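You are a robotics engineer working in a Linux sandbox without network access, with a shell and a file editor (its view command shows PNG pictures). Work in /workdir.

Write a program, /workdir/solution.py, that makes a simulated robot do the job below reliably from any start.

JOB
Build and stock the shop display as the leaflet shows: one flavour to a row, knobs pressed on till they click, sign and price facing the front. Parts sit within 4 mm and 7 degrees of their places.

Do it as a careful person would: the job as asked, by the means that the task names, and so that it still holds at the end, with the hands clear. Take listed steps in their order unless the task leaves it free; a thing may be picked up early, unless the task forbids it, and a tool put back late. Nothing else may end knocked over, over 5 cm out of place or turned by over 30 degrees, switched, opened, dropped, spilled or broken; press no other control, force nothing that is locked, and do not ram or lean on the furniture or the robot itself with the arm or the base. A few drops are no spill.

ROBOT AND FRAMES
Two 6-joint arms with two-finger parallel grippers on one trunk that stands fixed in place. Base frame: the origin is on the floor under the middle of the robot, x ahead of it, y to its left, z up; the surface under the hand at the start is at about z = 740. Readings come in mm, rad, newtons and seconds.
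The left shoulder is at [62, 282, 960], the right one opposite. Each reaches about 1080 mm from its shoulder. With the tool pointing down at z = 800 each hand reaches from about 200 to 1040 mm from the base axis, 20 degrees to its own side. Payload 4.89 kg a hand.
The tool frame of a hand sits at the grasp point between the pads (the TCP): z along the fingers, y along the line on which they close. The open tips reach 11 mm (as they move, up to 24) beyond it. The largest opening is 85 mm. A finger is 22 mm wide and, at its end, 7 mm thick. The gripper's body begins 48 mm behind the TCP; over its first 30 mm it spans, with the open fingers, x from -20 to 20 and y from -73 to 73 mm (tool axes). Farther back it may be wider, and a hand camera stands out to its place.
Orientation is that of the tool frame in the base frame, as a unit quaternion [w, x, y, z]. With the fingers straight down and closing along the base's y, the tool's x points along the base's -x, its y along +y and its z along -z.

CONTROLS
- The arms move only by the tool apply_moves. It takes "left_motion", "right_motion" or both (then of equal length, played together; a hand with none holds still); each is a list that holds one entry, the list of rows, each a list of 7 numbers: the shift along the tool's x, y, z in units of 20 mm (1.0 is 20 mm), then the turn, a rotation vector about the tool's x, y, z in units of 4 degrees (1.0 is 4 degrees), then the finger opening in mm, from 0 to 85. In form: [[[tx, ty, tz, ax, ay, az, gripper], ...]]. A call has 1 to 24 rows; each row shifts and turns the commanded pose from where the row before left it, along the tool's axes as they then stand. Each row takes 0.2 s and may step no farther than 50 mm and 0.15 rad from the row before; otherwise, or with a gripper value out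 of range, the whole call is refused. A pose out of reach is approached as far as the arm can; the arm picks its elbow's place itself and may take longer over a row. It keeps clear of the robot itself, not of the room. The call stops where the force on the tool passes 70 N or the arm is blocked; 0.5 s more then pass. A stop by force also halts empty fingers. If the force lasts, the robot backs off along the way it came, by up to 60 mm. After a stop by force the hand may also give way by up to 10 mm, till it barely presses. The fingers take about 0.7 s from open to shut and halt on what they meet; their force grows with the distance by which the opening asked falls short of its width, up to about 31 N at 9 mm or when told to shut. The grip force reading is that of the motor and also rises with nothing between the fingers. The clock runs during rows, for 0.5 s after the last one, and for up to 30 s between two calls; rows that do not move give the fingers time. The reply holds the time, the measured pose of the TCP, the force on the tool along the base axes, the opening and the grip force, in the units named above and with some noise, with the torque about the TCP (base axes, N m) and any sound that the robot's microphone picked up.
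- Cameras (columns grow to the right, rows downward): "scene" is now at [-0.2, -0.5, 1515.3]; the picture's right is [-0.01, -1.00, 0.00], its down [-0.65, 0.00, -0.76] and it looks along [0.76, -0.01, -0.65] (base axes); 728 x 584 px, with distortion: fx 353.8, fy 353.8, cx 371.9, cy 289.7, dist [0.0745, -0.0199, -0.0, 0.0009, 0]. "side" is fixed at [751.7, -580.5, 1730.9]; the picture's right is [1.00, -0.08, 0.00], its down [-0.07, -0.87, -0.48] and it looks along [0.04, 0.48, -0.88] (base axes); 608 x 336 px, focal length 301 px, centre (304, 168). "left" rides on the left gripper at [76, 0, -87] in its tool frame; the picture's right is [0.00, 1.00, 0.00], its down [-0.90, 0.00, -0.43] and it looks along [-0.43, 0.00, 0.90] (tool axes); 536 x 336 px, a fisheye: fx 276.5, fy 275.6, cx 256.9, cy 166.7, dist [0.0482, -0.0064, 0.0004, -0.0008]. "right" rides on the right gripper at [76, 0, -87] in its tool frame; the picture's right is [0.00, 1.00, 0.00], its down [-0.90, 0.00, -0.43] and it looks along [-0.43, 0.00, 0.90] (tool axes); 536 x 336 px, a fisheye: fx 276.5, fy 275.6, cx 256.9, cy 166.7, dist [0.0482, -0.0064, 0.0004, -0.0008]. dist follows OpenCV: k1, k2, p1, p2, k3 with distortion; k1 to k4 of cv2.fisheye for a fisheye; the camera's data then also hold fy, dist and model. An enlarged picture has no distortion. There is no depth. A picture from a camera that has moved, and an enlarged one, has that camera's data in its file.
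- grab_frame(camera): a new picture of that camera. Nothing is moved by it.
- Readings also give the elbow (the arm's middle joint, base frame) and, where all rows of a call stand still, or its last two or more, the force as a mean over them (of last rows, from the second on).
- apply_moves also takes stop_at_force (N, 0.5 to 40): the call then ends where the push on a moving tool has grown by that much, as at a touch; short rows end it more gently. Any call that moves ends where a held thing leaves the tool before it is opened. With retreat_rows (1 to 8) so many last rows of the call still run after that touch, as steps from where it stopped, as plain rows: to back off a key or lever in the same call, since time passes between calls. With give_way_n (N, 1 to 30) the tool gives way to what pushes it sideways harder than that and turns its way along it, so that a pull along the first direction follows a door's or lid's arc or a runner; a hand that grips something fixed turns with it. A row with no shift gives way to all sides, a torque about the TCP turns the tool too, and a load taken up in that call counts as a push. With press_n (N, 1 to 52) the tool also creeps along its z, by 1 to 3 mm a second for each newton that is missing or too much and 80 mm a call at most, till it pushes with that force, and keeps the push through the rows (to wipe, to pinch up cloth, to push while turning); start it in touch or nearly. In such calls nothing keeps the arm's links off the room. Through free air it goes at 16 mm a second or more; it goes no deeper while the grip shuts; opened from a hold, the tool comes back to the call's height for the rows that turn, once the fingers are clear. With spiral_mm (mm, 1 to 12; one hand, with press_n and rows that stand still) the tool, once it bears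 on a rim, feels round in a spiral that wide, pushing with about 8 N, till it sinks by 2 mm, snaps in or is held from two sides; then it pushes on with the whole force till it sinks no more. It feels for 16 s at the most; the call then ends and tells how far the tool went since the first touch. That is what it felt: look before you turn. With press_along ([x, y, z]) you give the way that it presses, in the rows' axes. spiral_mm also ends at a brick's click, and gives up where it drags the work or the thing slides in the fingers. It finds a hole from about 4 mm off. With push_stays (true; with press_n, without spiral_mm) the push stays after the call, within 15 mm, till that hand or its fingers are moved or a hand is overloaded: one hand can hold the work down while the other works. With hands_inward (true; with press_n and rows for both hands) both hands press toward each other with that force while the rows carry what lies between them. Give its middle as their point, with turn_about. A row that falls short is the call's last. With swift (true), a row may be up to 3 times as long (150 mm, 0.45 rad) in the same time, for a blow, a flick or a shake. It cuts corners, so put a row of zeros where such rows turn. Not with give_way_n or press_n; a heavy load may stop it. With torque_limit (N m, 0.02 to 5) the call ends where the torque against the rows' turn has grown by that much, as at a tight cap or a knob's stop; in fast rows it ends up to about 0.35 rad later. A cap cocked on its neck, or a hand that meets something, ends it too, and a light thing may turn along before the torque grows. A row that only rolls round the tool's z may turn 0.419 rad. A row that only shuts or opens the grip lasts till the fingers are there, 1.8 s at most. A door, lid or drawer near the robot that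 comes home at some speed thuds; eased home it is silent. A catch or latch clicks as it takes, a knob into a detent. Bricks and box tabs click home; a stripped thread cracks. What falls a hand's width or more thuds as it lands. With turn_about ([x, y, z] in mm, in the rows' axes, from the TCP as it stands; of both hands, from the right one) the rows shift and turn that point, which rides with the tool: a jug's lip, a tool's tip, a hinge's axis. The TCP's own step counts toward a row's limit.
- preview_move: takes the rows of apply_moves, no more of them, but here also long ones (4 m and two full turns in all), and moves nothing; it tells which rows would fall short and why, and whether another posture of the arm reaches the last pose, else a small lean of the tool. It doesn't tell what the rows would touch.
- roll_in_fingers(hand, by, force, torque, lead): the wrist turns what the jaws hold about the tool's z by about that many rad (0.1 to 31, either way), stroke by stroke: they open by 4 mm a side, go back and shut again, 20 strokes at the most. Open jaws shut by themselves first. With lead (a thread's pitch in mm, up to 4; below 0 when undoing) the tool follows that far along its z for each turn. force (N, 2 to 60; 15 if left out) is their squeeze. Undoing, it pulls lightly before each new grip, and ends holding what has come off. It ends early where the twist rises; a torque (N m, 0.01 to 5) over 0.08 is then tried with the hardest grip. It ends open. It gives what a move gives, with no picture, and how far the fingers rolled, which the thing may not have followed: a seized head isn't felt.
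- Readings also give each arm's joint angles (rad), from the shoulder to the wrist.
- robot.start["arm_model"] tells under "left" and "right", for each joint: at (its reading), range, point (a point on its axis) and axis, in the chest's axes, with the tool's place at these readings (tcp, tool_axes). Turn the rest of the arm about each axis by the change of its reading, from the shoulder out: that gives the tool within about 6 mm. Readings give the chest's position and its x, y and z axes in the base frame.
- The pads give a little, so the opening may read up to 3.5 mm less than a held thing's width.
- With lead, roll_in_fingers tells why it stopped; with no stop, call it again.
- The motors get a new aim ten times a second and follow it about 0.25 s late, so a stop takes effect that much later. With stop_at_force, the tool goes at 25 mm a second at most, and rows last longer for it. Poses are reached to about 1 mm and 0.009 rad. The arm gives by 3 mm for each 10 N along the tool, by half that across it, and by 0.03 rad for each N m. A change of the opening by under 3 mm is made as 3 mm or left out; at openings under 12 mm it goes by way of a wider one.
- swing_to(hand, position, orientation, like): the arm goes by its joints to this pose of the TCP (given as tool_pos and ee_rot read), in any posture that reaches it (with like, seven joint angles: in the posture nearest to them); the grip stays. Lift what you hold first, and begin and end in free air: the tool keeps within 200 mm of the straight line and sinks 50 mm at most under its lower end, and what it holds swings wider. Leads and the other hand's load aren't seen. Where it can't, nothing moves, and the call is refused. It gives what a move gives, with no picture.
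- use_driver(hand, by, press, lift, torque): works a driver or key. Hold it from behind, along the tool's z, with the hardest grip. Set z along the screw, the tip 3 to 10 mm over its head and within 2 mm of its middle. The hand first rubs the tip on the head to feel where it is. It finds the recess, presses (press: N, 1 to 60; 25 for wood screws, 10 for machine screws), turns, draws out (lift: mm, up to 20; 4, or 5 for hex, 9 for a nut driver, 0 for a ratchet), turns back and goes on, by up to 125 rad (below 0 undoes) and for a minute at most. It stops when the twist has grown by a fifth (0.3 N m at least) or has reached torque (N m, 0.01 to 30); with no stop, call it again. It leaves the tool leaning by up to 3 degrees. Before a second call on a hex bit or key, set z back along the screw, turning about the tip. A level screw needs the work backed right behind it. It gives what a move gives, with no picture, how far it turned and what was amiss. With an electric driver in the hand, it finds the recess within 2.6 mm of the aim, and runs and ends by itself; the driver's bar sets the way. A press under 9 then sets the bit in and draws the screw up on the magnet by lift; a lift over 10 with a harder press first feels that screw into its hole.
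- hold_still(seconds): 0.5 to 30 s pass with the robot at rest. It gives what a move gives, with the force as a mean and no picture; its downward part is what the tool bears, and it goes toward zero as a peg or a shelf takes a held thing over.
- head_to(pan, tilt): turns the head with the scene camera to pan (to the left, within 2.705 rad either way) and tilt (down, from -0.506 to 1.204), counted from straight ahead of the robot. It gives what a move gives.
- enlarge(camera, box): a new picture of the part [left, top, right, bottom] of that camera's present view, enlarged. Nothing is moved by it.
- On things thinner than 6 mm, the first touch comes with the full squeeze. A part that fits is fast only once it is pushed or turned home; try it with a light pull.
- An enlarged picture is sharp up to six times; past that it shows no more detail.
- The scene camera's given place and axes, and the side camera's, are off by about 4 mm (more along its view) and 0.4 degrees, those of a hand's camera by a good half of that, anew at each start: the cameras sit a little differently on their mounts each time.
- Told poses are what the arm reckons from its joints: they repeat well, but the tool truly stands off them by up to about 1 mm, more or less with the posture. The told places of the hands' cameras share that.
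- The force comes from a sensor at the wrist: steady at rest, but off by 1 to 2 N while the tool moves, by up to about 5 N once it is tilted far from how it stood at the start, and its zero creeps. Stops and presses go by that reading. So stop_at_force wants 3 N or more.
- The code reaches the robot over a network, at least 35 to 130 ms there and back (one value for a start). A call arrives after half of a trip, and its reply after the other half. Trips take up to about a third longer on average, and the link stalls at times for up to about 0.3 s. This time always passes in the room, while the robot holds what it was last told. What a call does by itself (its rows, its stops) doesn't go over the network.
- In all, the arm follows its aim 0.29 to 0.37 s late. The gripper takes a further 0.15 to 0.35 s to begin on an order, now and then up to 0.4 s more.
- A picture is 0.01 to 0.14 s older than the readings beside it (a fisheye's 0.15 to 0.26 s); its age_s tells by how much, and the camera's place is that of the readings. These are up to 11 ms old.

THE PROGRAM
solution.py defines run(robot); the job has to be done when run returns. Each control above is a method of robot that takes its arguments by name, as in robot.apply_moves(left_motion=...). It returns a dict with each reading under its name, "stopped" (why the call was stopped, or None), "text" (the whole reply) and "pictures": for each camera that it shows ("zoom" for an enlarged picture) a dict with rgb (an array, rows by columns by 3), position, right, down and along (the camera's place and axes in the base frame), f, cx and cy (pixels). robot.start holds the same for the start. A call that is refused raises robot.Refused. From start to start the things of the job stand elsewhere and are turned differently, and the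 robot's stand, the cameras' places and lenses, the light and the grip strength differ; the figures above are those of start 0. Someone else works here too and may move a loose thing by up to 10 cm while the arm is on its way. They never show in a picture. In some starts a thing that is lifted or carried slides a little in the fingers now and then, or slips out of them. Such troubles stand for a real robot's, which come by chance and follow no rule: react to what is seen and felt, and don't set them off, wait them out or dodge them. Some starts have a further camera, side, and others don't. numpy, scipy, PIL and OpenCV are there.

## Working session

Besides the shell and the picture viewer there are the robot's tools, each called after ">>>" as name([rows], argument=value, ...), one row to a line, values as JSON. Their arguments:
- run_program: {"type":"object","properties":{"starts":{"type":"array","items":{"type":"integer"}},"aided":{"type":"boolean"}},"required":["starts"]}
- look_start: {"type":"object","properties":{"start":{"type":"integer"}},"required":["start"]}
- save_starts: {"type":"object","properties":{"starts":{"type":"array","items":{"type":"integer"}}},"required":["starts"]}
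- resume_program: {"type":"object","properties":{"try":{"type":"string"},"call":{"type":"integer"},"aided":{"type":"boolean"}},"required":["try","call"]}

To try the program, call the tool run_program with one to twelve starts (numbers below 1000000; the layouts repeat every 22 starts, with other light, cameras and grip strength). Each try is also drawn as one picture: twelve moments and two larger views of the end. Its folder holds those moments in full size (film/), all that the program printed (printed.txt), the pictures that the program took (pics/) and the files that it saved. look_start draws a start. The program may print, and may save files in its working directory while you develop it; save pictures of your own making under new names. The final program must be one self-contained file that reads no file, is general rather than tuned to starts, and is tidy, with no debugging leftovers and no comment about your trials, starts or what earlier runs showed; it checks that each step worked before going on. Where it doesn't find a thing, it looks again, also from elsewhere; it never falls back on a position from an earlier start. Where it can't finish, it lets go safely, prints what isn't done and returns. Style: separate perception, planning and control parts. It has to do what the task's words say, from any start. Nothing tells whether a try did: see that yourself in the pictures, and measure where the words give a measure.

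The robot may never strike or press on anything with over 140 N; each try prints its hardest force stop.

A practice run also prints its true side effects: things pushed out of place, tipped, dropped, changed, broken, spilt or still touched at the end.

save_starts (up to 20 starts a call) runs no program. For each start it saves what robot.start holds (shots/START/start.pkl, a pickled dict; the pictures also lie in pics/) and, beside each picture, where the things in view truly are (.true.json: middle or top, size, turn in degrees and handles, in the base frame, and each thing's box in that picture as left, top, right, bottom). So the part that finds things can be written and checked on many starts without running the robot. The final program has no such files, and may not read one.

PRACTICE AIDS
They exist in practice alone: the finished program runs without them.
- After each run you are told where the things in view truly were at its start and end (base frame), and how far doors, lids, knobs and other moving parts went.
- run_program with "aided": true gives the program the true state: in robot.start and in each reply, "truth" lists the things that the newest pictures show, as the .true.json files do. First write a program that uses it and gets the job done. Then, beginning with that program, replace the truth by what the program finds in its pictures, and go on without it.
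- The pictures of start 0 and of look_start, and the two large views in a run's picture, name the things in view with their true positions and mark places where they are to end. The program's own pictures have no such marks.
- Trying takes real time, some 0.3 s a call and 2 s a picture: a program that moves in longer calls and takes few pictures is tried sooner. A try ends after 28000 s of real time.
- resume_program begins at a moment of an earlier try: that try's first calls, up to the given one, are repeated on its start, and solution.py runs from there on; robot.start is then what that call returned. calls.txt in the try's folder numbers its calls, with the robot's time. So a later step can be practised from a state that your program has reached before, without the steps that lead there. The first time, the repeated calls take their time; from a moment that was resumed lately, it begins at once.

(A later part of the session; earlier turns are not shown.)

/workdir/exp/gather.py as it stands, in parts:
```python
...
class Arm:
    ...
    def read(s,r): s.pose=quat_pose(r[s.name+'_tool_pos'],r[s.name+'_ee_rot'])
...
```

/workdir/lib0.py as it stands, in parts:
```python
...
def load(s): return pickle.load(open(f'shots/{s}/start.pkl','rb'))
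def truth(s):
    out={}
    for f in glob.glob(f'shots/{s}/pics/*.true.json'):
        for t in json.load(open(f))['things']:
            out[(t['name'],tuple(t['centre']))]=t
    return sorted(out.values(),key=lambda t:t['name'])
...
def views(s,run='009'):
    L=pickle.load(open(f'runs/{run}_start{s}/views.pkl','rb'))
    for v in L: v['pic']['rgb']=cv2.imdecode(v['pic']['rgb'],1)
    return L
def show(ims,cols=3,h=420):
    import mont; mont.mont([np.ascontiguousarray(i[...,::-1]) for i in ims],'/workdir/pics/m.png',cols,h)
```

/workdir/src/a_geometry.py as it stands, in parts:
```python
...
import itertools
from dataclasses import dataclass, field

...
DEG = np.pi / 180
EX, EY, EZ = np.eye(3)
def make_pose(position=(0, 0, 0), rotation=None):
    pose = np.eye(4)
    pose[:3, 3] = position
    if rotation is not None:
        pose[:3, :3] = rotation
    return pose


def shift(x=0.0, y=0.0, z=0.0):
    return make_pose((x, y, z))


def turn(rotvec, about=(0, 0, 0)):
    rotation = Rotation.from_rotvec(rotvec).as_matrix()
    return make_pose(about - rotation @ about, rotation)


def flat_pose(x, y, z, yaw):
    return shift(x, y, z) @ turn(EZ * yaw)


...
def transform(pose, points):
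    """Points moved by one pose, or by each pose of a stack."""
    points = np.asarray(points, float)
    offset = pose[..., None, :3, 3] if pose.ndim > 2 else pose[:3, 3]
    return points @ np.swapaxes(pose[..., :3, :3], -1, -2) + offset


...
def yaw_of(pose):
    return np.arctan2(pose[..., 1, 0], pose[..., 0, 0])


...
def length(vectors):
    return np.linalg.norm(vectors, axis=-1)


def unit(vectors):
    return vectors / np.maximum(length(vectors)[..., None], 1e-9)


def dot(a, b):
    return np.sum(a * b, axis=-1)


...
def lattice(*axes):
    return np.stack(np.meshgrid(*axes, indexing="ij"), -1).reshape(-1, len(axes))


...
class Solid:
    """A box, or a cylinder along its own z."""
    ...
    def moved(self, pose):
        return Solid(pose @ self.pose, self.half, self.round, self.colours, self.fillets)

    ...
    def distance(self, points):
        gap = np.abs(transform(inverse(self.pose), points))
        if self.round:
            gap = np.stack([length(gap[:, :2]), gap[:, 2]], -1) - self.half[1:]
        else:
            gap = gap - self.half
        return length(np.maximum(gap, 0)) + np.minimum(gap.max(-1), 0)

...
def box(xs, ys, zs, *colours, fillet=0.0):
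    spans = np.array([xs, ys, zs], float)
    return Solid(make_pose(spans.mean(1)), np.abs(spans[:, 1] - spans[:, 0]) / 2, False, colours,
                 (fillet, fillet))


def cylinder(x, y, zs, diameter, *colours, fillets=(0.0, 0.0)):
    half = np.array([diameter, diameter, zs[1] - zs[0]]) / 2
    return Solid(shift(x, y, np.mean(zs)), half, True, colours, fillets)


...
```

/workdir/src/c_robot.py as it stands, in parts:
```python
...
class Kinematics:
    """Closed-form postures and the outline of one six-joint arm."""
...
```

```bash
cd /workdir; cat > src/b_kit.py <<'E'


# ======================================================================================
# Model of the kit.  Each part has its origin in the middle of its underside,
# x along its length and its front toward -y.
# ======================================================================================

TABLE = 740.0
PEG_X, MIDDLE_ROW, BACK_ROW, BASE_ROW, SLOT_ROW = 118.0, 15.0, 81.0, -51.0, -98.0
POCKET_XS, POCKET_DEPTH = (-68.0, 0.0, 68.0), 8.0
BASE_HEIGHT, SHELF_HEIGHT = 20.0, 12.0
SHORT_HEIGHT, TALL_HEIGHT, PEG_LENGTH, PIN_LENGTH = 24.0, 58.0, 13.0, 25.0


@dataclass(eq=False)
class Kind:
    """Shape and colours of a part.  It looks the same after a turn by period; 0 means round."""
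    name: str
    solids: list
    period: float = 0.0
    hollows: tuple = ()
    labels: tuple = ()

    @cached_property
    def corners(self):
        return np.vstack([solid.corners() for solid in self.solids])

    @cached_property
    def spheres(self):
        return np.vstack([solid.spheres() for solid in self.solids])

    @cached_property
    def middle(self):
        return (self.corners.min(0) + self.corners.max(0)) / 2

    @cached_property
    def size(self):
        return np.ptp(self.corners, axis=0)


def pockets(y, top):
    return [cylinder(x, y, (top - POCKET_DEPTH, top), 48.6, "wood") for x in POCKET_XS]


def post(name, height, colour):
    return Kind(name, [cylinder(0, 0, (0, height), 24, colour, fillets=(1, 1)),
                       cylinder(0, 0, (height, height + PIN_LENGTH), 8, "brown", fillets=(0, 1))])


def tub(name, colour):
    return Kind(name, [cylinder(0, 0, (40, 52), 52, colour, fillets=(1, 1.5)),
                       cylinder(0, 0, (0, 40), 47)],
                labels=[cylinder(0, 0, (52, 52.1), 43, colour, "white"),
                        cylinder(0, 0, (52, 52.2), 28, "white", "print")])


BASE = Kind("base",
            [box((-135, 135), (-112, 112), (0, BASE_HEIGHT), "wood")]
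            + [cylinder(x, y, (BASE_HEIGHT, BASE_HEIGHT + PEG_LENGTH), 8, "brown", fillets=(0, 1))
               for x in (-PEG_X, PEG_X) for y in (MIDDLE_ROW, BACK_ROW)], 2 * np.pi,
            hollows=pockets(BASE_ROW, BASE_HEIGHT)
            + [box((-40.8, 40.8), (SLOT_ROW - 7.8, SLOT_ROW + 7.8),
                   (BASE_HEIGHT - POCKET_DEPTH, BASE_HEIGHT), "wood")])
SHELF = Kind("shelf", [box((-135, 135), (-29, 29), (0, SHELF_HEIGHT), "wood")], np.pi,
             hollows=pockets(0, SHELF_HEIGHT)
             + [cylinder(x, 0, (0, SHELF_HEIGHT), 9.6, "wood") for x in (-PEG_X, PEG_X)])
SHORT_POST = post("short post", SHORT_HEIGHT, "brown")
TALL_POST = post("tall post", TALL_HEIGHT, "green")
KNOB = Kind("knob", [cylinder(0, 0, (0, 19), 22, "orange", fillets=(1, 3))])
SIGN = Kind("header sign",
            [box((-132, 132), (-4, 4), (67, 114), "green")]
            + [cylinder(x, 0, zs, diameter, "green") for x in (-PEG_X, PEG_X)
               for zs, diameter in (((0, 16), 28), ((16, 67), 9))], 2 * np.pi,
            labels=[box((-130, 130), (-4.1, -4), (69, 112), "white", "print")])
PRICE = Kind("price block", [box((-40, 40), (-7, 7), (0, 32), "blue")], 2 * np.pi,
             labels=[box((-39, 39), (-7.1, -7), (1, 31), "white", "red")])
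YELLOW_TUB, RED_TUB, BROWN_TUB = (tub(colour + " tub", colour) for colour in ("yellow", "red", "brown"))
LEAFLET = Kind("leaflet",
               [box((-212, 212), (0, 3), (0, 304), "white").moved(shift(y=-95) @ turn(EX * -30.5 * DEG)),
                box((-212, 212), (-3, 0), (0, 262)).moved(shift(y=97) @ turn(EX * 8 * DEG))], 2 * np.pi)

KIT = {LEAFLET: 1, BASE: 1, SHELF: 2, SIGN: 1, YELLOW_TUB: 3, RED_TUB: 3, BROWN_TUB: 3, PRICE: 1,
       TALL_POST: 2, SHORT_POST: 2, KNOB: 2}


@dataclass(eq=False)
class Thing:
    kind: Kind
    pose: np.ndarray

    def solids(self):
        return [solid.moved(self.pose) for solid in self.kind.solids]

    def middle(self):
        return transform(self.pose, self.kind.middle)


def solids_of(things):
    return [solid for thing in things for solid in thing.solids()]
E
sed -i 's/^from dataclasses import dataclass, field/from dataclasses import dataclass, field\nfrom functools import cached_property, lru_cache/' src/a_geometry.py
cat > src/d_perception.py <<'E'


# ======================================================================================
# Perception: colours
# ======================================================================================

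# Logs of red over green, of blue over green and of brightness, each relative to the table.
PALETTE = {"table": (0, 0, -0.1), "white": (0.25, -0.16, 0.3), "wood": (0.42, -0.5, 0.15),
           "yellow": (0.42, -1.5, 0.15), "orange": (0.95, -1.0, -0.1), "red": (1.4, -0.15, -0.3),
           "brown": (0.7, -0.4, -0.7), "green": (0.05, -0.6, -0.9), "blue": (-0.15, 0.55, -0.6),
           "black": (0.2, -0.1, -1.3), "print": (0.12, -0.7, 0.1)}
COLOUR_SPREAD = np.array([0.1, 0.16, 0.35], np.float32)


def colour_features(rgb):
    red, green, blue = np.moveaxis(cv2.GaussianBlur(rgb.astype(np.float32), (0, 0), 0.7) + 8, -1, 0)
    return np.log(np.stack([red / green, blue / green, red + green + blue], -1))


def table_tone(features):
    """The table's colour in a picture, or None where too little of it shows."""
    red, blue, brightness = np.moveaxis(features[::3, ::3], -1, 0)
    bluish = (red < -0.07) & (blue > -0.03) & (blue < 0.3) & (brightness > 5.2)
    return np.median(features[::3, ::3][bluish], 0) if bluish.mean() > 0.08 else None


class View:
    """A picture without distortion, with the camera's pose and the solids in the way."""

    def __init__(self, camera, rgb, pose, focal, centre):
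        self.camera, self.rgb, self.pose = camera, rgb, pose
        self.focal, self.centre = focal, np.asarray(centre, float)
        self.blockers = []
        self.features = colour_features(rgb)
        self.tone = table_tone(self.features)

    @property
    def eye(self):
        return self.pose[:3, 3]

    @cached_property
    def chances(self):
        """For each colour of the palette, how likely each pixel is to have it."""
        relative = (self.features - self.tone) / COLOUR_SPREAD
        fits = {}
        for name, colour in PALETTE.items():
            gap = relative - np.float32(colour) / COLOUR_SPREAD
            fits[name] = (1 + np.einsum("ijk,ijk->ij", gap, gap) / 4) ** -4
        total = sum(fits.values())
        return {name: fit / total for name, fit in fits.items()}

    def chance(self, colours):
        return sum(self.chances[colour] for colour in colours)

    def project(self, points):
        local = (points - self.eye) @ self.pose[:3, :3]
        return local[..., :2] * self.focal / np.maximum(local[..., 2:], 1.0) + self.centre

    def rays(self, pixels):
        return np.c_[(pixels - self.centre) / self.focal, np.ones(len(pixels))] @ self.pose[:3, :3].T

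    def on_level(self, pixels, height):
        rays = self.rays(pixels)
        return self.eye + rays * (height - self.eye[2]) / np.minimum(rays[:, 2:], -0.05)

    def shows(self, pixels, margin=0):
        height, width = self.rgb.shape[:2]
        return np.all((pixels >= margin) & (pixels < np.array([width, height]) - 1 - margin), -1)

    def outline(self, solids, grow=0.0):
        """Mask of the pixels that the solids, grown by a margin, take up."""
        mask = np.zeros(self.rgb.shape[:2], np.uint8)
        for solid in solids:
            corners = Solid(solid.pose, solid.half + grow, solid.round).corners()
            if ((corners - self.eye) @ self.pose[:3, 2]).min() > 5:
                hull = cv2.convexHull(np.round(self.project(corners)).astype(np.int32))
                cv2.fillConvexPoly(mask, hull, 1)
        return mask > 0


def stitch(views):
    """One view from several enlargements of the same camera's present view."""
    focal = min(view.focal for view in views)
    spans = [(np.array([[0, 0], view.rgb.shape[1::-1]]) - view.centre) * focal / view.focal for view in views]
    low, high = np.min(spans, (0, 1)), np.max(spans, (0, 1))
    size = tuple(int(side) for side in high - low)
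    canvas = np.zeros(size[::-1] + (3,), np.uint8)
    for view in views:
        scale = focal / view.focal
        warp = np.c_[np.eye(2) * scale, -low - view.centre * scale]
        cv2.warpAffine(view.rgb, warp, size, canvas, cv2.INTER_LINEAR, cv2.BORDER_TRANSPARENT)
    return View(views[0].camera, canvas, views[0].pose, focal, -low)


def find_table(view):
    """Corners of the table top, from the largest patch of its colour."""
    mask = (view.chances["table"] > 0.6) & ~view.outline(view.blockers, 15)
    mask = cv2.morphologyEx(mask.astype(np.uint8), cv2.MORPH_OPEN, np.ones((5, 5), np.uint8))
    contour = max(cv2.findContours(mask, cv2.RETR_EXTERNAL, cv2.CHAIN_APPROX_NONE)[0], key=cv2.contourArea)
    points = view.on_level(contour[:, 0], TABLE)[:, :2]
    return cv2.boxPoints(cv2.minAreaRect(points.astype(np.float32))).astype(float)


def inside_by(polygon, points):
    """How far each point lies inside a convex polygon."""
    sides = unit(np.roll(polygon, -1, 0) - polygon)
    normals = np.c_[-sides[:, 1], sides[:, 0]]
    normals *= np.sign(dot(normals, polygon.mean(0) - polygon))[:, None]
    return (points[..., :2] @ normals.T - dot(normals, polygon)).min(-1)


# ======================================================================================
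# Perception: finding parts by their colours
# ======================================================================================

def surface_samples(solid, count, random):
    """Points spread over a solid's faces, a little in from their edges, and their normals."""
    half = solid.half
    inner = np.maximum(half - 1.5, 0.5 * half)
    areas = np.array([half[1] * half[2], half[0] * half[2], half[0] * half[1]])
    axes = random.choice(3, count, p=areas / areas.sum())
    normals = np.eye(3)[axes] * random.choice((-1, 1), (count, 1))
    points = random.uniform(-1, 1, (count, 3))
    if solid.round:
        outward = unit(random.normal(size=(count, 3)) * (1, 1, 0))
        points[:, :2] = outward[:, :2] * np.sqrt(random.uniform(size=(count, 1)))
        normals = np.where(axes[:, None] < 2, outward, normals)
        points[axes < 2, :2] = 0
    else:
        points *= 1 - np.abs(normals)
    points = np.where(np.abs(normals) == 1, 0, points) * inner + normals * half
    return transform(solid.pose, points), normals @ solid.pose[:3, :3].T


@lru_cache(maxsize=None)
def pattern_of(kind):
    """Points on a kind's surface with their normals, and the colours to expect at each."""
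    random = np.random.default_rng(0)
    coloured = [solid for solid in kind.solids if solid.colours]
    shares = np.array([np.sqrt(solid.half @ np.roll(solid.half, 1)) for solid in coloured])
    palettes = sorted({solid.colours for solid in coloured + list(kind.labels)})
    rows = []
    for solid, share in zip(coloured, shares / shares.sum()):
        points, normals = surface_samples(solid, int(500 * share), random)
        layers = np.full(len(points), palettes.index(solid.colours))
        for label in kind.labels:
            layers[label.distance(points) < 0.05] = palettes.index(label.colours)
        others = [other.distance(points) > 0.5 for other in kind.solids if other is not solid]
        rows.append(np.c_[points, normals, layers][np.all(others + [layers >= 0], 0)])
    rows = random.permutation(np.vstack(rows))
    return rows[:, :3], rows[:, 3:6], rows[:, 6].astype(int), palettes


class Matcher:
    """Rates poses of one kind by the colours in a view, leaving out what else is known."""

    def __init__(self, view, kind, covered):
        self.view, self.kind = view, kind
        self.points, self.normals, self.layers, palettes = pattern_of(kind)
        unknown = covered | (view.rgb.max(-1) == 0)
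        votes = [np.where(unknown, 0, 2 * view.chance(colours) - 1) for colours in palettes]
        self.votes = np.pad(np.array(votes, np.float32), ((0, 0), (1, 1), (1, 1)))

    def rate(self, poses, count=None):
        """For each pose the votes for it less those against, and the share of it in view."""
        points = transform(poses, self.points[:count])
        normals = self.normals[:count] @ np.swapaxes(poses[:, :3, :3], 1, 2)
        weights = np.maximum(dot(normals, unit(self.view.eye - points)), 0)
        limits = np.array(self.votes.shape[:0:-1]) - 1
        pixels = np.clip(self.view.project(points) + 1.5, 0, limits).astype(int)
        votes = self.votes[self.layers[:count], pixels[..., 1], pixels[..., 0]]
        total = weights.sum(1) + 1e-6
        return dot(weights, votes) / total, dot(weights, votes != 0) / total

    def best_of(self, spots, rest, keep):
        """The best few rows of x, y and yaw, sifted with more and more of the pattern."""
        for count in (16, 60, None):
            scores = np.concatenate([self.rate(resting(part, rest), count)[0]
                                     for part in np.array_split(spots, len(spots) // 20000 + 1)])
            order = np.argsort(-scores)[:max(len(spots) // 12, 150) if count else keep]
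            spots = spots[order]
        return spots

    def polish(self, spot, rest, step, yaw_step):
        for scale in (1, 1, 0.5, 0.5, 0.25, 0.25):
            offsets = lattice((-step, 0, step), (-step, 0, step), np.unique((-yaw_step, 0, yaw_step)))
            spots = spot + offsets * scale
            scores = self.rate(resting(spots, rest))[0]
            spot = spots[scores > scores.max() - 0.003].mean(0)
        return spot

    def search(self, region, rest=np.eye(4)):
        """The best pose with its middle inside a convex region: score, share in view and pose."""
        size = np.ptp(transform(rest, self.kind.corners), axis=0)
        period = self.kind.period if rest[2, 2] ** 2 > 0.9 else 2 * np.pi
        step = np.clip(np.sqrt(size[0] * size[1]) / 9, 4, 16)
        yaw_step = min(1.6 * step / size[:2].max(), 0.3) if period else 0
        xs, ys = (np.arange(low, high, step) for low, high in zip(region.min(0), region.max(0)))
        places = lattice(xs, ys)
        pixels = self.view.project(np.c_[places, np.full(len(places), TABLE + size[2] / 2)])
        places = places[(inside_by(region, places) > 0) & self.view.shows(pixels, -60)]
        if not len(places):
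            return -1.0, 0.0, None
        yaws = np.arange(0, period, yaw_step) if period else np.zeros(1)
        spots = np.c_[np.repeat(places, len(yaws), 0), np.tile(yaws, len(places))]
        spots = self.best_of(spots, rest, 5)
        if period > np.pi:
            spots = np.vstack([spots, spots + (0, 0, np.pi)])
        poses = resting(np.array([self.polish(spot, rest, step / 2, yaw_step / 2) for spot in spots]), rest)
        scores, shares = self.rate(poses)
        best = np.argmax(scores)
        return scores[best], shares[best], poses[best]


def resting(spots, rest):
    """Poses on the table from rows of x, y and yaw, for a thing that rests in the given way."""
    poses = np.tile(np.eye(4), (len(spots), 1, 1))
    poses[:, :2, 3], poses[:, 2, 3] = spots[:, :2], TABLE
    poses[:, 0, 0] = poses[:, 1, 1] = np.cos(spots[:, 2])
    poses[:, 1, 0] = np.sin(spots[:, 2])
    poses[:, 0, 1] = -poses[:, 1, 0]
    return poses @ rest
E
cat > dev.py <<'E'
import glob,os,time,sys
for f in sorted(glob.glob('/workdir/src/[a-e]*.py')): exec(compile(open(f).read(),f,'exec'))
from lib0 import load,truth,views,show
NAMES={'display base':BASE,'short post':SHORT_POST,'display shelf':SHELF,'tall post':TALL_POST,'header sign':SIGN,'price block':PRICE,'spiral cracker tub':BROWN_TUB,'macaroni tub':RED_TUB,'cheese stick tub':YELLOW_TUB}
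def mkview(v,start):
    p=v['pic']; R=Rotation.from_matrix(np.c_[p['right'],p['down'],p['along']]).as_matrix()
    w=View(v['cam'],p['rgb'],make_pose(p['position'],R),p['f'],(p['cx'],p['cy']))
    w.blockers=[s for n,(P,g) in v['tools'].items() for s in Kinematics(n,start).solids(P,g)]
    return w
def true_things(s):
    return [Thing(NAMES[t['name']],flat_pose(*t['centre'][:2],TABLE,t['turned']*DEG if 'turned' in t else 0)) for t in truth(s) if t['name'] in NAMES]
def draw(view,things,img=None):
    img=view.rgb.copy() if img is None else img
    for t in things:
        for s in t.solids():
            h=cv2.convexHull((view.project(s.corners())*8).astype(np.int32)); cv2.polylines(img,[h],True,(255,0,255),1,cv2.LINE_AA,3)
        a=view.project(transform(t.pose,[[0,0,t.kind.size[2]],[0,-25,t.kind.size[2]]]))
        if t.kind.period>4: cv2.line(img,*[tuple(int(q) for q in b) for b in a],(0,255,0),2)
    return img
E
cat > /tmp/t.py <<'E'
from dev import *
print(truth(0)[0])
ims=[]
for s in (0,7,10):
    st=load(s); V=[mkview(v,st) for v in views(s)]
    t=time.time(); w=stitch(V[:3]); w.blockers=V[0].blockers; tab=find_table(w); print(s,w.rgb.shape,tab.round().tolist(),time.time()-t)
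    things=[]
    for k,n in KIT.items():
        out=[]; t=time.time()
        for i in range(n+1 if n>1 else 1):
            sc,sh,P=Matcher(w,k,w.outline(w.blockers,10)|w.outline(solids_of(things),2)).search(tab)
            out.append('%.2f/%.2f (%d,%d,%d)'%(sc,sh,*P[:2,3],yaw_of(P)/DEG))
            if i<n: things.append(Thing(k,P))
        print(' ',k.name,*out,'%.1fs'%(time.time()-t))
    ims.append(draw(w,things))
show(ims,1,560)
E
python3 /tmp/t.py
```

```text
{'name': 'cheese stick tub', 'centre': [959.0, 129.0, 766.0], 'size': [52.0, 52.0, 52.0], 'yaw': 70.0, 'tilt': 0, 'foot_top_z': [740.0, 792.0], 'box': [154, 264, 188, 301]}
0 (581, 1713, 3) [[606.0, -649.0], [1309.0, -650.0], [1310.0, 558.0], [607.0, 559.0]] 0.25429773330688477
  leaflet 0.84/1.00 (869,-624,13) 1.2s
  base 0.45/1.00 (865,-64,-92) 0.7s
  shelf 0.50/1.00 (779,-356,94) 0.50/1.00 (684,-352,91) 0.00/0.00 (983,-631,79) 1.7s
  header sign 0.42/0.72 (952,-373,-92) 3.7s
  yellow tub 0.57/1.00 (721,141,0) 0.53/1.00 (965,134,0) 0.45/1.00 (943,344,0) 0.27/0.69 (1008,145,0) 0.6s
  red tub 0.52/1.00 (719,455,0) 0.38/1.00 (798,325,0) 0.31/1.00 (977,225,0) 0.27/0.69 (1008,145,0) 0.6s
  brown tub 0.31/1.00 (619,280,0) 0.27/1.00 (837,188,0) 0.27/0.69 (1008,145,0) 0.30/1.00 (895,445,0) 0.5s
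  price block 0.92/1.00 (674,-12,71) 14.4s
  tall post 0.48/1.00 (898,-364,0) 0.41/0.66 (875,-440,0) 0.00/0.00 (741,-590,0) 0.6s
  short post 0.45/0.92 (613,-260,0) 0.19/1.00 (1021,-168,0) 0.00/0.00 (897,-170,0) 0.6s
  knob 0.00/0.00 (865,-114,0) 0.00/0.00 (865,-114,0) 0.00/0.00 (865,-114,0) 0.6s
7 (655, 1671, 3) [[595.0, -755.0], [1304.0, -758.0], [1310.0, 447.0], [601.0, 450.0]] 0.19941306114196777
  leaflet 0.73/0.97 (875,-674,0) 1.4s
  base 0.23/1.00 (835,-154,-90) 1.0s
  shelf 0.28/0.92 (652,-495,95) 0.17/0.45 (803,-573,90) 0.00/0.00 (956,-633,0) 2.0s
  header sign 0.32/0.52 (943,-489,-94) 3.9s
  yellow tub 0.43/1.00 (813,274,0) 0.39/1.00 (633,242,0) 0.37/1.00 (1047,225,0) 0.10/0.66 (677,-761,0) 0.5s
  red tub 0.42/1.00 (656,125,0) 0.34/1.00 (732,348,0) 0.33/1.00 (891,261,0) 0.10/0.66 (677,-761,0) 0.5s
  brown tub 0.25/1.00 (941,65,0) 0.24/0.76 (671,-21,0) 0.23/1.00 (854,138,0) 0.22/0.70 (984,76,0) 0.5s
  price block 0.92/0.99 (666,-128,120) 14.2s
  tall post 0.40/1.00 (1020,-363,0) 0.27/0.81 (1103,-418,0) 0.00/0.00 (731,-58,0) 0.6s
  short post 0.24/1.00 (795,-375,0) 0.01/0.04 (879,-578,0) 0.00/0.00 (887,-666,0) 0.7s
  knob 0.00/0.00 (1071,-562,0) 0.00/0.00 (1071,-562,0) 0.00/0.00 (1071,-562,0) 0.7s
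10 (645, 1708, 3) [[601.0, 459.0], [604.0, -748.0], [1303.0, -746.0], [1300.0, 460.0]] 0.19803643226623535
  leaflet 0.79/1.00 (991,406,-176) 1.2s
  base 0.39/1.00 (823,-119,-88) 0.9s
  shelf 0.43/1.00 (868,-452,97) 0.41/1.00 (677,-491,92) 0.00/0.00 (809,-122,61) 1.7s
  header sign 0.63/1.00 (962,-433,-89) 3.8s
  yellow tub 0.64/1.00 (912,98,0) 0.61/0.96 (811,110,0) 0.14/0.17 (827,298,0) 0.00/0.00 (829,-195,0) 0.6s
  red tub 0.55/1.00 (629,272,0) 0.47/1.00 (884,187,0) 0.42/1.00 (979,187,0) 0.00/0.00 (1192,351,0) 0.6s
  brown tub 0.40/1.00 (646,159,0) 0.38/0.95 (718,267,0) 0.38/1.00 (755,394,0) 0.24/0.99 (1293,0,0) 0.6s
  price block 0.58/0.89 (652,-38,-156) 13.9s
  tall post 0.51/1.00 (861,-675,0) 0.46/1.00 (997,-208,0) 0.00/0.00 (721,-75,0) 0.7s
  short post 0.04/0.11 (1079,-353,0) 0.00/1.00 (1066,-300,0) 0.00/0.00 (761,-203,0) 0.7s
  knob 0.00/0.00 (833,-339,0) 0.00/0.00 (889,-547,0) 0.00/0.00 (889,-547,0) 0.7s
```

View /workdir/pics/m.png

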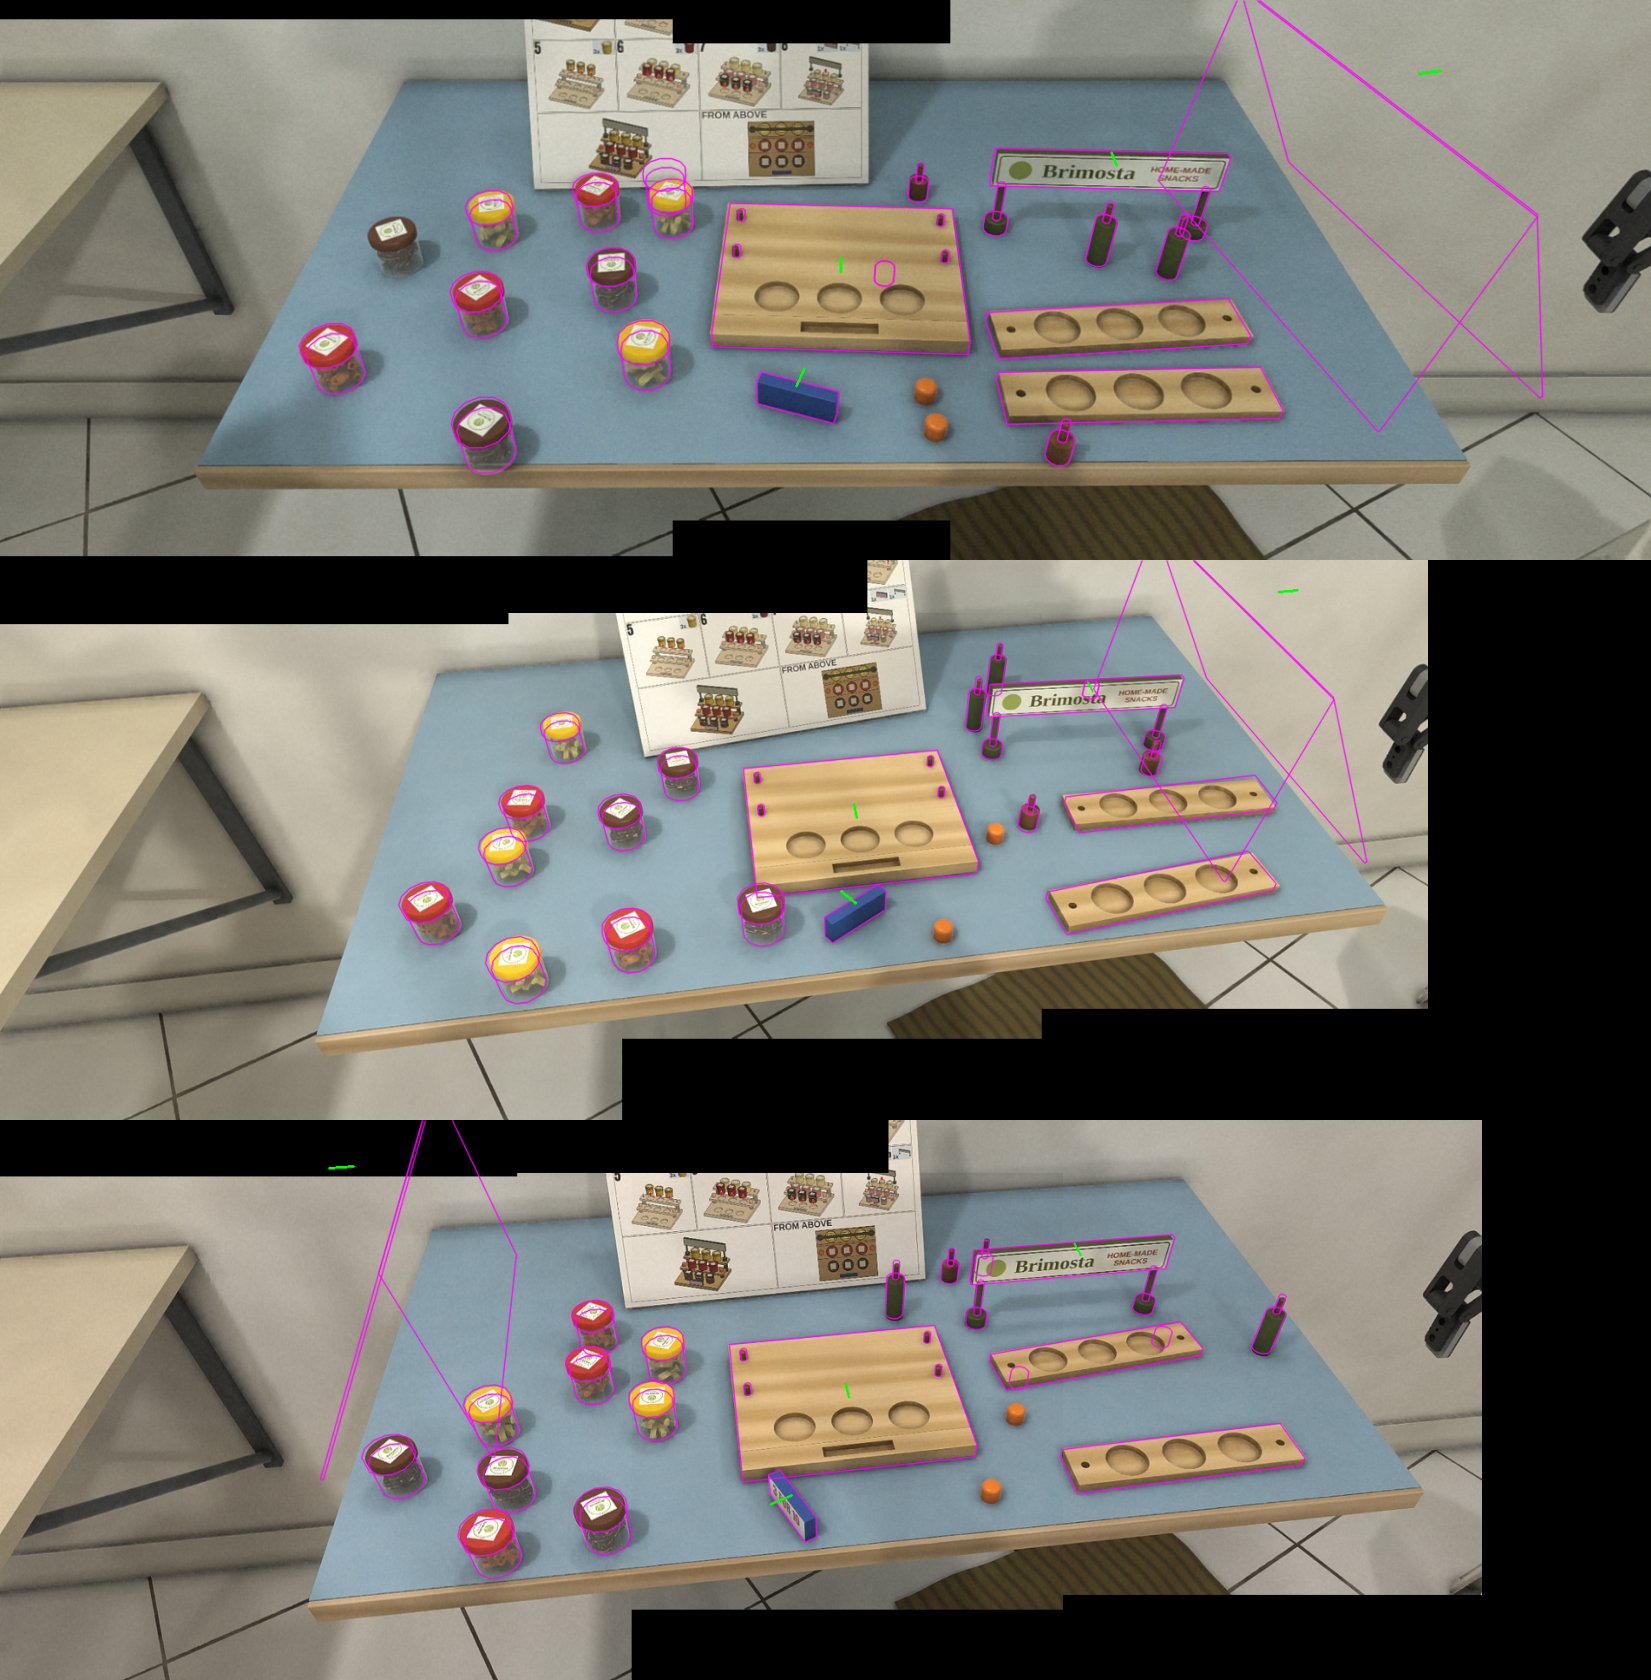

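```bash
cd /workdir; sed -i "s/t\['turned'\]\*DEG if 'turned' in t else 0/t['yaw']*DEG/" dev.py; cat > /tmp/t.py <<'E'
from dev import *
import collections
S=collections.defaultdict(list)
for s in range(11):
    st=load(s); V=[mkview(v,st) for v in views(s)]; T=true_things(s)
    for w in V:
        if w.tone is None: print('no tone',s); continue
        F=w.features-w.tone
        cov=w.outline(w.blockers,6)
        for t in T:
            if not w.shows(w.project(t.middle()),10): continue
            c=cov|w.outline(solids_of([o for o in T if o is not t and length(o.middle()-w.eye)<length(t.middle()-w.eye) and o.kind not in(BASE,SHELF)]),6)
            m=Matcher(w,t.kind,c); spot=np.r_[t.pose[:2,3],yaw_of(t.pose)]
            spot=m.polish(spot,np.eye(4),4,0.01 if t.kind.period else 0); P=resting(spot[None],np.eye(4))[0]
            if m.rate(P[None])[1][0]<0.8: continue
            p=transform(P,m.points); n=m.normals@P[:3,:3].T; ok=dot(n,unit(w.eye-p))>0.35
            px=w.project(p); ok&=w.shows(px); px=np.round(px[ok]).astype(int); pal=pattern_of(t.kind)[3]
            for q,l,nn in zip(px,m.layers[ok],n[ok]):
                if not c[q[1],q[0]]: S[(pal[l],t.kind.name,'top' if nn[2]>.5 else 'side')].append(F[q[1],q[0]])
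        o=(F[...,0]>0.6)&(F[...,1]<-0.55)&(F[...,2]>-0.6)&~w.outline(solids_of(T),12)
        o=cv2.erode(o.astype(np.uint8),np.ones((5,5)))>0
        S[(('orange',),'knob','')]+=list(F[o][::10])
        if w.camera!='scene':
            b=cv2.erode(w.outline(w.blockers[6:8]+w.blockers[11:13],0).astype(np.uint8),np.ones((7,7)))>0; S[(('black',),'','')]+=list(F[b][::30])
        b=(w.chances['table']>0.3); S[(('table',),'','')]+=list(F[b][::300])
for k in sorted(S):
    a=np.array(S[k]); q=np.percentile(a,[10,50,90],axis=0)
    print('%-45s'%(k,),len(a),' | '.join('%5.2f %5.2f %5.2f'%tuple(q[:,i]) for i in range(3)))
E
python3 /tmp/t.py
```

```text
(('black',), '', '')                          25035  0.13  0.16  0.19 | -0.15 -0.12 -0.08 | -1.32 -1.03 -0.34
(('blue',), 'price block', 'side')            1558 -0.20 -0.17 -0.09 |  0.24  0.38  0.42 | -1.05 -0.83 -0.64
(('blue',), 'price block', 'top')             2266 -0.16 -0.12 -0.04 |  0.30  0.39  0.43 | -0.43 -0.34 -0.22
(('brown',), 'base', 'side')                  1731  0.36  0.50  0.55 | -0.63 -0.54 -0.42 | -1.19 -0.94 -0.37
(('brown',), 'base', 'top')                   623  0.41  0.48  0.52 | -0.50 -0.43 -0.37 | -0.74 -0.55 -0.26
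(('brown',), 'brown tub', 'side')             2963  0.22  0.48  0.52 | -0.34 -0.29 -0.13 | -0.93 -0.79 -0.56
(('brown',), 'brown tub', 'top')              4053  0.17  0.46  0.51 | -0.34 -0.29 -0.07 | -0.77 -0.59 -0.21
(('brown',), 'short post', 'side')            5925  0.15  0.47  0.56 | -0.50 -0.35 -0.07 | -1.11 -0.83 -0.51
(('brown',), 'short post', 'top')             4364  0.44  0.50  0.55 | -0.48 -0.40 -0.30 | -0.95 -0.65 -0.45
(('brown',), 'tall post', 'side')             2156  0.21  0.45  0.53 | -0.57 -0.45 -0.23 | -1.07 -0.84 -0.59
(('brown',), 'tall post', 'top')              316  0.08  0.26  0.47 | -0.41 -0.17 -0.04 | -0.70 -0.43 -0.07
(('brown', 'white'), 'brown tub', 'top')      6241  0.16  0.37  0.50 | -0.34 -0.24 -0.13 | -0.67 -0.45  0.41
(('green',), 'header sign', 'side')           1261  0.01  0.06  0.10 | -0.56 -0.43 -0.16 | -1.12 -0.93 -0.54
(('green',), 'header sign', 'top')            1194  0.06  0.09  0.11 | -0.56 -0.50 -0.36 | -0.94 -0.71 -0.59
(('green',), 'tall post', 'side')             4997  0.02  0.06  0.09 | -0.55 -0.45 -0.26 | -1.07 -0.90 -0.76
(('green',), 'tall post', 'top')              1903  0.08  0.11  0.43 | -0.57 -0.49 -0.35 | -0.94 -0.77 -0.65
(('orange',), 'knob', '')                     4174  0.67  0.71  0.74 | -0.94 -0.85 -0.72 | -0.38 -0.06  0.05
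(('red',), 'red tub', 'side')                 2778  0.41  1.08  1.19 | -0.27 -0.23 -0.13 | -0.65 -0.52 -0.35
(('red',), 'red tub', 'top')                  4207  0.57  1.07  1.15 | -0.27 -0.23 -0.10 | -0.51 -0.32 -0.14
(('red', 'white'), 'red tub', 'top')          6459  0.20  0.92  1.14 | -0.27 -0.21 -0.12 | -0.40 -0.25  0.41
(('table',), '', '')                          61709 -0.01  0.00  0.07 | -0.05 -0.00  0.01 | -0.30 -0.01  0.10
(('white', 'print'), 'brown tub', 'top')      4562  0.13  0.15  0.16 | -0.33 -0.16 -0.13 |  0.11  0.34  0.47
(('white', 'print'), 'header sign', 'side')   1747  0.12  0.15  0.21 | -0.25 -0.16 -0.13 | -0.22  0.15  0.30
(('white', 'print'), 'red tub', 'top')        4727  0.13  0.15  0.21 | -0.28 -0.16 -0.13 |  0.11  0.33  0.46
(('white', 'print'), 'yellow tub', 'top')     1320  0.13  0.15  0.18 | -0.39 -0.18 -0.14 |  0.13  0.34  0.46
(('white', 'red'), 'price block', 'side')     608  0.14  0.19  0.61 | -0.17 -0.11 -0.09 | -0.47  0.01  0.23
(('wood',), 'base', 'side')                   165  0.27  0.30  0.32 | -0.40 -0.38 -0.31 | -0.54 -0.30 -0.15
(('wood',), 'base', 'top')                    13868  0.29  0.31  0.34 | -0.46 -0.41 -0.36 | -0.12  0.11  0.23
(('wood',), 'shelf', 'side')                  1040  0.28  0.32  0.34 | -0.45 -0.41 -0.33 | -0.54 -0.41 -0.22
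(('wood',), 'shelf', 'top')                   10686  0.30  0.32  0.35 | -0.46 -0.41 -0.37 | -0.22  0.08  0.18
(('yellow',), 'yellow tub', 'side')           979  0.21  0.34  0.37 | -1.50 -1.10 -0.31 | -0.44 -0.15 -0.03
(('yellow',), 'yellow tub', 'top')            1192  0.30  0.35  0.37 | -1.46 -1.26 -0.73 | -0.14  0.06  0.13
(('yellow', 'white'), 'yellow tub', 'top')    1824  0.17  0.34  0.37 | -1.43 -1.10 -0.19 | -0.04  0.11  0.41
```

```bash
cd /workdir; python3 - <<'E'
import re
s=open('src/d_perception.py').read()
a=s.index('PALETTE = {'); b=s.index('def colour_features')
s=s[:a]+'''PALETTE = {"table": (0.0, 0.0, -0.1), "white": (0.15, -0.15, 0.2), "print": (0.13, -0.45, 0.1),
           "wood": (0.31, -0.41, -0.05), "yellow": (0.35, -1.15, 0.0), "orange": (0.71, -0.85, -0.15),
           "red": (1.02, -0.23, -0.35), "brown": (0.48, -0.38, -0.7), "green": (0.07, -0.47, -0.85),
           "blue": (-0.15, 0.37, -0.55), "black": (0.16, -0.12, -0.9)}
COLOUR_SPREAD = np.array([0.06, 0.1, 0.35], np.float32)


'''+s[b:]
s=s.replace('''        self.votes = np.pad(np.array(votes, np.float32), ((0, 0), (1, 1), (1, 1)))
''','''        self.votes = np.pad(np.array(votes, np.float32), ((0, 0), (1, 1), (1, 1)))
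        self.main_colour = (view.chance(kind.solids[0].colours) > 0.6) & ~unknown
''')
a=s.index('    def best_of'); 
s=s[:a]+'''    def promising(self, points, radius):
        """Whether enough of the kind's main colour shows around each point."""
        sums = cv2.integral(self.main_colour.astype(np.uint8))
        scale = self.view.focal / length(points - self.view.eye)
        pixels, limits = self.view.project(points), self.main_colour.shape[::-1]
        (left, top), (right, bottom) = (np.clip(pixels + side * radius * scale[:, None], 0, limits).astype(int).T
                                        for side in (-1, 1))
        found = sums[bottom, right] + sums[top, left] - sums[top, right] - sums[bottom, left]
        return found / scale ** 2 > 0.5 * np.prod(np.sort(self.kind.solids[0].half)[::2])

'''+s[a:]
s=s.replace('''        pixels = self.view.project(np.c_[places, np.full(len(places), TABLE + size[2] / 2)])
        places = places[(inside_by(region, places) > 0) & self.view.shows(pixels, -60)]
''','''        middles = np.c_[places, np.full(len(places), TABLE + size[2] / 2)]
        places = places[(inside_by(region, places) > 0) & self.promising(middles, 0.6 * size.max())]
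''')
open('src/d_perception.py','w').write(s)
s=open('src/b_kit.py').read()
s=s.replace("KIT = {LEAFLET: 1, BASE: 1, SHELF: 2, SIGN: 1,","KIT = {BASE: 1, SHELF: 2, LEAFLET: 1, SIGN: 1,")
s=s.replace('(0, 304), "white").moved','(0, 304), "white", "wood", "print").moved')
open('src/b_kit.py','w').write(s)
E
cat > /tmp/t.py <<'E'
from dev import *
ims=[]
for s in range(11):
    st=load(s); V=[mkview(v,st) for v in views(s)]; T=true_things(s)
    t=time.time(); w=stitch(V[:3]); w.blockers=V[0].blockers; tab=find_table(w)
    things=[]; out=[]
    yy,xx=np.mgrid[:w.rgb.shape[0],:w.rgb.shape[1]]
    off=np.ones(w.rgb.shape[:2],np.uint8); cv2.fillConvexPoly(off,w.project(np.c_[tab,[TABLE]*4]).astype(np.int32),0)
    for k,n in KIT.items():
        o=[]
        for i in range(n+1):
            c=w.outline(w.blockers,10)|w.outline(solids_of(things),2)
            if k is LEAFLET: c|=off>0
            sc,sh,P=Matcher(w,k,c).search(tab)
            if i<n and P is not None:
                things.append(Thing(k,P)); d=min([length(q.pose[:2,3]-P[:2,3]) for q in T if q.kind is k]+[99])
                o.append('%d/%d'%(sc*100,sh*100)+('!' if 20<d and k not in(KNOB,LEAFLET,YELLOW_TUB) else ''))
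                if k is LEAFLET: o.append('(%d,%d,%d)'%(*P[:2,3],yaw_of(P)/DEG))
            else: o.append('[%d/%d]'%(sc*100,sh*100) if sc>0.05 else '')
        out.append(k.name[:3]+' '+' '.join(o))
    print(s,'%.0fs'%(time.time()-t),*out)
    if s in(3,6,8): ims.append(draw(w,things))
show(ims,1,480)
E
python3 /tmp/t.py
```

```text
0 10s bas 87/99 [26/99] she 86/99 83/99 [9/69] lea 77/78 (1166,279,31) [76/78] hea 72/99 [34/51] yel 79/99 72/99 65/99 [8/92] red 81/99 76/99 71/98 [11/99] bro 80/99 69/99 68/99 [21/91] pri 99/99  tal 66/99 45/70  sho 84/93 71/99  kno 58/99 52/99 
1 9s bas 84/99  she 80/99 80/99 [9/55] lea 76/78 (1166,195,27) [76/78] hea 67/99 [20/57] yel 74/99 71/94 70/99  red 83/99 73/91 59/70 [12/95] bro 81/99 73/86 73/99 [29/85] pri 98/99  tal 66/99 65/99  sho 74/99 -7/7!  kno 60/99 49/99 
2 8s bas 80/99  she 89/99! 86/99 [11/64] lea 77/79 (1180,75,20) [77/79] hea 77/99! [17/52] yel 86/99 79/99 76/99 [8/85] red 83/97 79/99 78/99 [6/93] bro 76/99 75/91 72/80 [17/25] pri 60/99  tal 69/99! 45/60  sho 75/99 67/92!  kno 70/99 64/99 
3 8s bas 83/99  she 85/99 84/99  lea 76/78 (1163,183,27) [76/78] hea 69/99 [18/59] yel 71/99 67/99 65/99 [5/99] red 74/99 71/99 9/10 [6/99] bro 66/99 64/99 22/85! [21/34] pri 76/97  tal 62/99 60/99  sho 68/99 63/99 [9/33] kno 48/99 39/99 
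4 9s bas 81/99 [12/99] she 86/99 85/99  lea 77/78 (1204,142,24) [76/78] hea 68/99! [32/54] yel 87/99 80/99 76/99 [8/91] red 88/99 84/95 78/99! [12/75] bro 87/99 82/99 74/89 [12/99] pri 66/99  tal 69/99! 51/72!  sho 84/99 8/11!  kno 63/99 63/99 
5 9s bas 83/99 [15/99] she 87/99 85/99 [5/62] lea 77/79 (1185,133,24) [76/78] hea 74/99 [40/65] yel 83/99 79/98 73/99 [8/94] red 82/99 80/99 80/99 [16/92] bro 78/99 76/99 48/57 [21/99] pri 77/99  tal 70/99 67/99  sho 75/89 74/99  kno 59/99 61/99 
6 8s bas 85/99 [16/99] she 83/99 83/99 [5/75] lea 76/78 (1207,136,24) [76/78] hea 70/99 [31/54] yel 64/99 61/99 59/99  red 73/99 68/99 68/99  bro 70/99 63/99 61/99 [15/88] pri 97/99  tal 65/99 61/99  sho 66/82 20/27  kno 54/99 54/99 
7 8s bas 85/99  she 87/99 86/99 [17/58] lea 76/78 (1157,188,27) [76/78] hea 69/99 [16/58] yel 76/99 69/99 5/99 [18/80] red 82/99 81/99 77/99 [17/79] bro 73/99 72/99 64/76 [25/86] pri 99/99  tal 64/99 48/81  sho 73/99 62/77  kno 50/99 50/99 
8 8s bas 85/99! [28/99] she 87/99 87/99 [10/62] lea 97/99 (983,-54,155) [97/99] hea 75/99! [22/58] yel 77/99 72/99 72/99  red 81/99 79/99 77/99 [11/99] bro 75/99 74/99 65/99 [22/71] pri 47/72  tal 66/99! 64/99!  sho 84/99 76/99  kno 62/99 60/99 
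9 8s bas 85/99 [17/98] she 84/99 82/99  lea 76/78 (1161,120,24) [76/78] hea 66/99 [14/57] yel 77/99 74/99 66/99 [6/99] red 77/99 77/93 76/99 [12/99] bro 70/99 68/99 23/87! [21/69] pri 89/99  tal 44/60 28/56  sho 72/99 17/24! [10/11] kno 57/99 51/99 
10 9s bas 86/99  she 83/99 82/99  lea 76/78 (1169,124,24) [96/99] hea 72/99 [31/53] yel 80/99 74/99 70/84 [16/87] red 89/99 82/99 72/89 [16/88] bro 80/99 80/99 80/99 [17/99] pri 65/89  tal 69/99 65/99  sho 67/99 -21/99!  kno 60/99 59/99 
```

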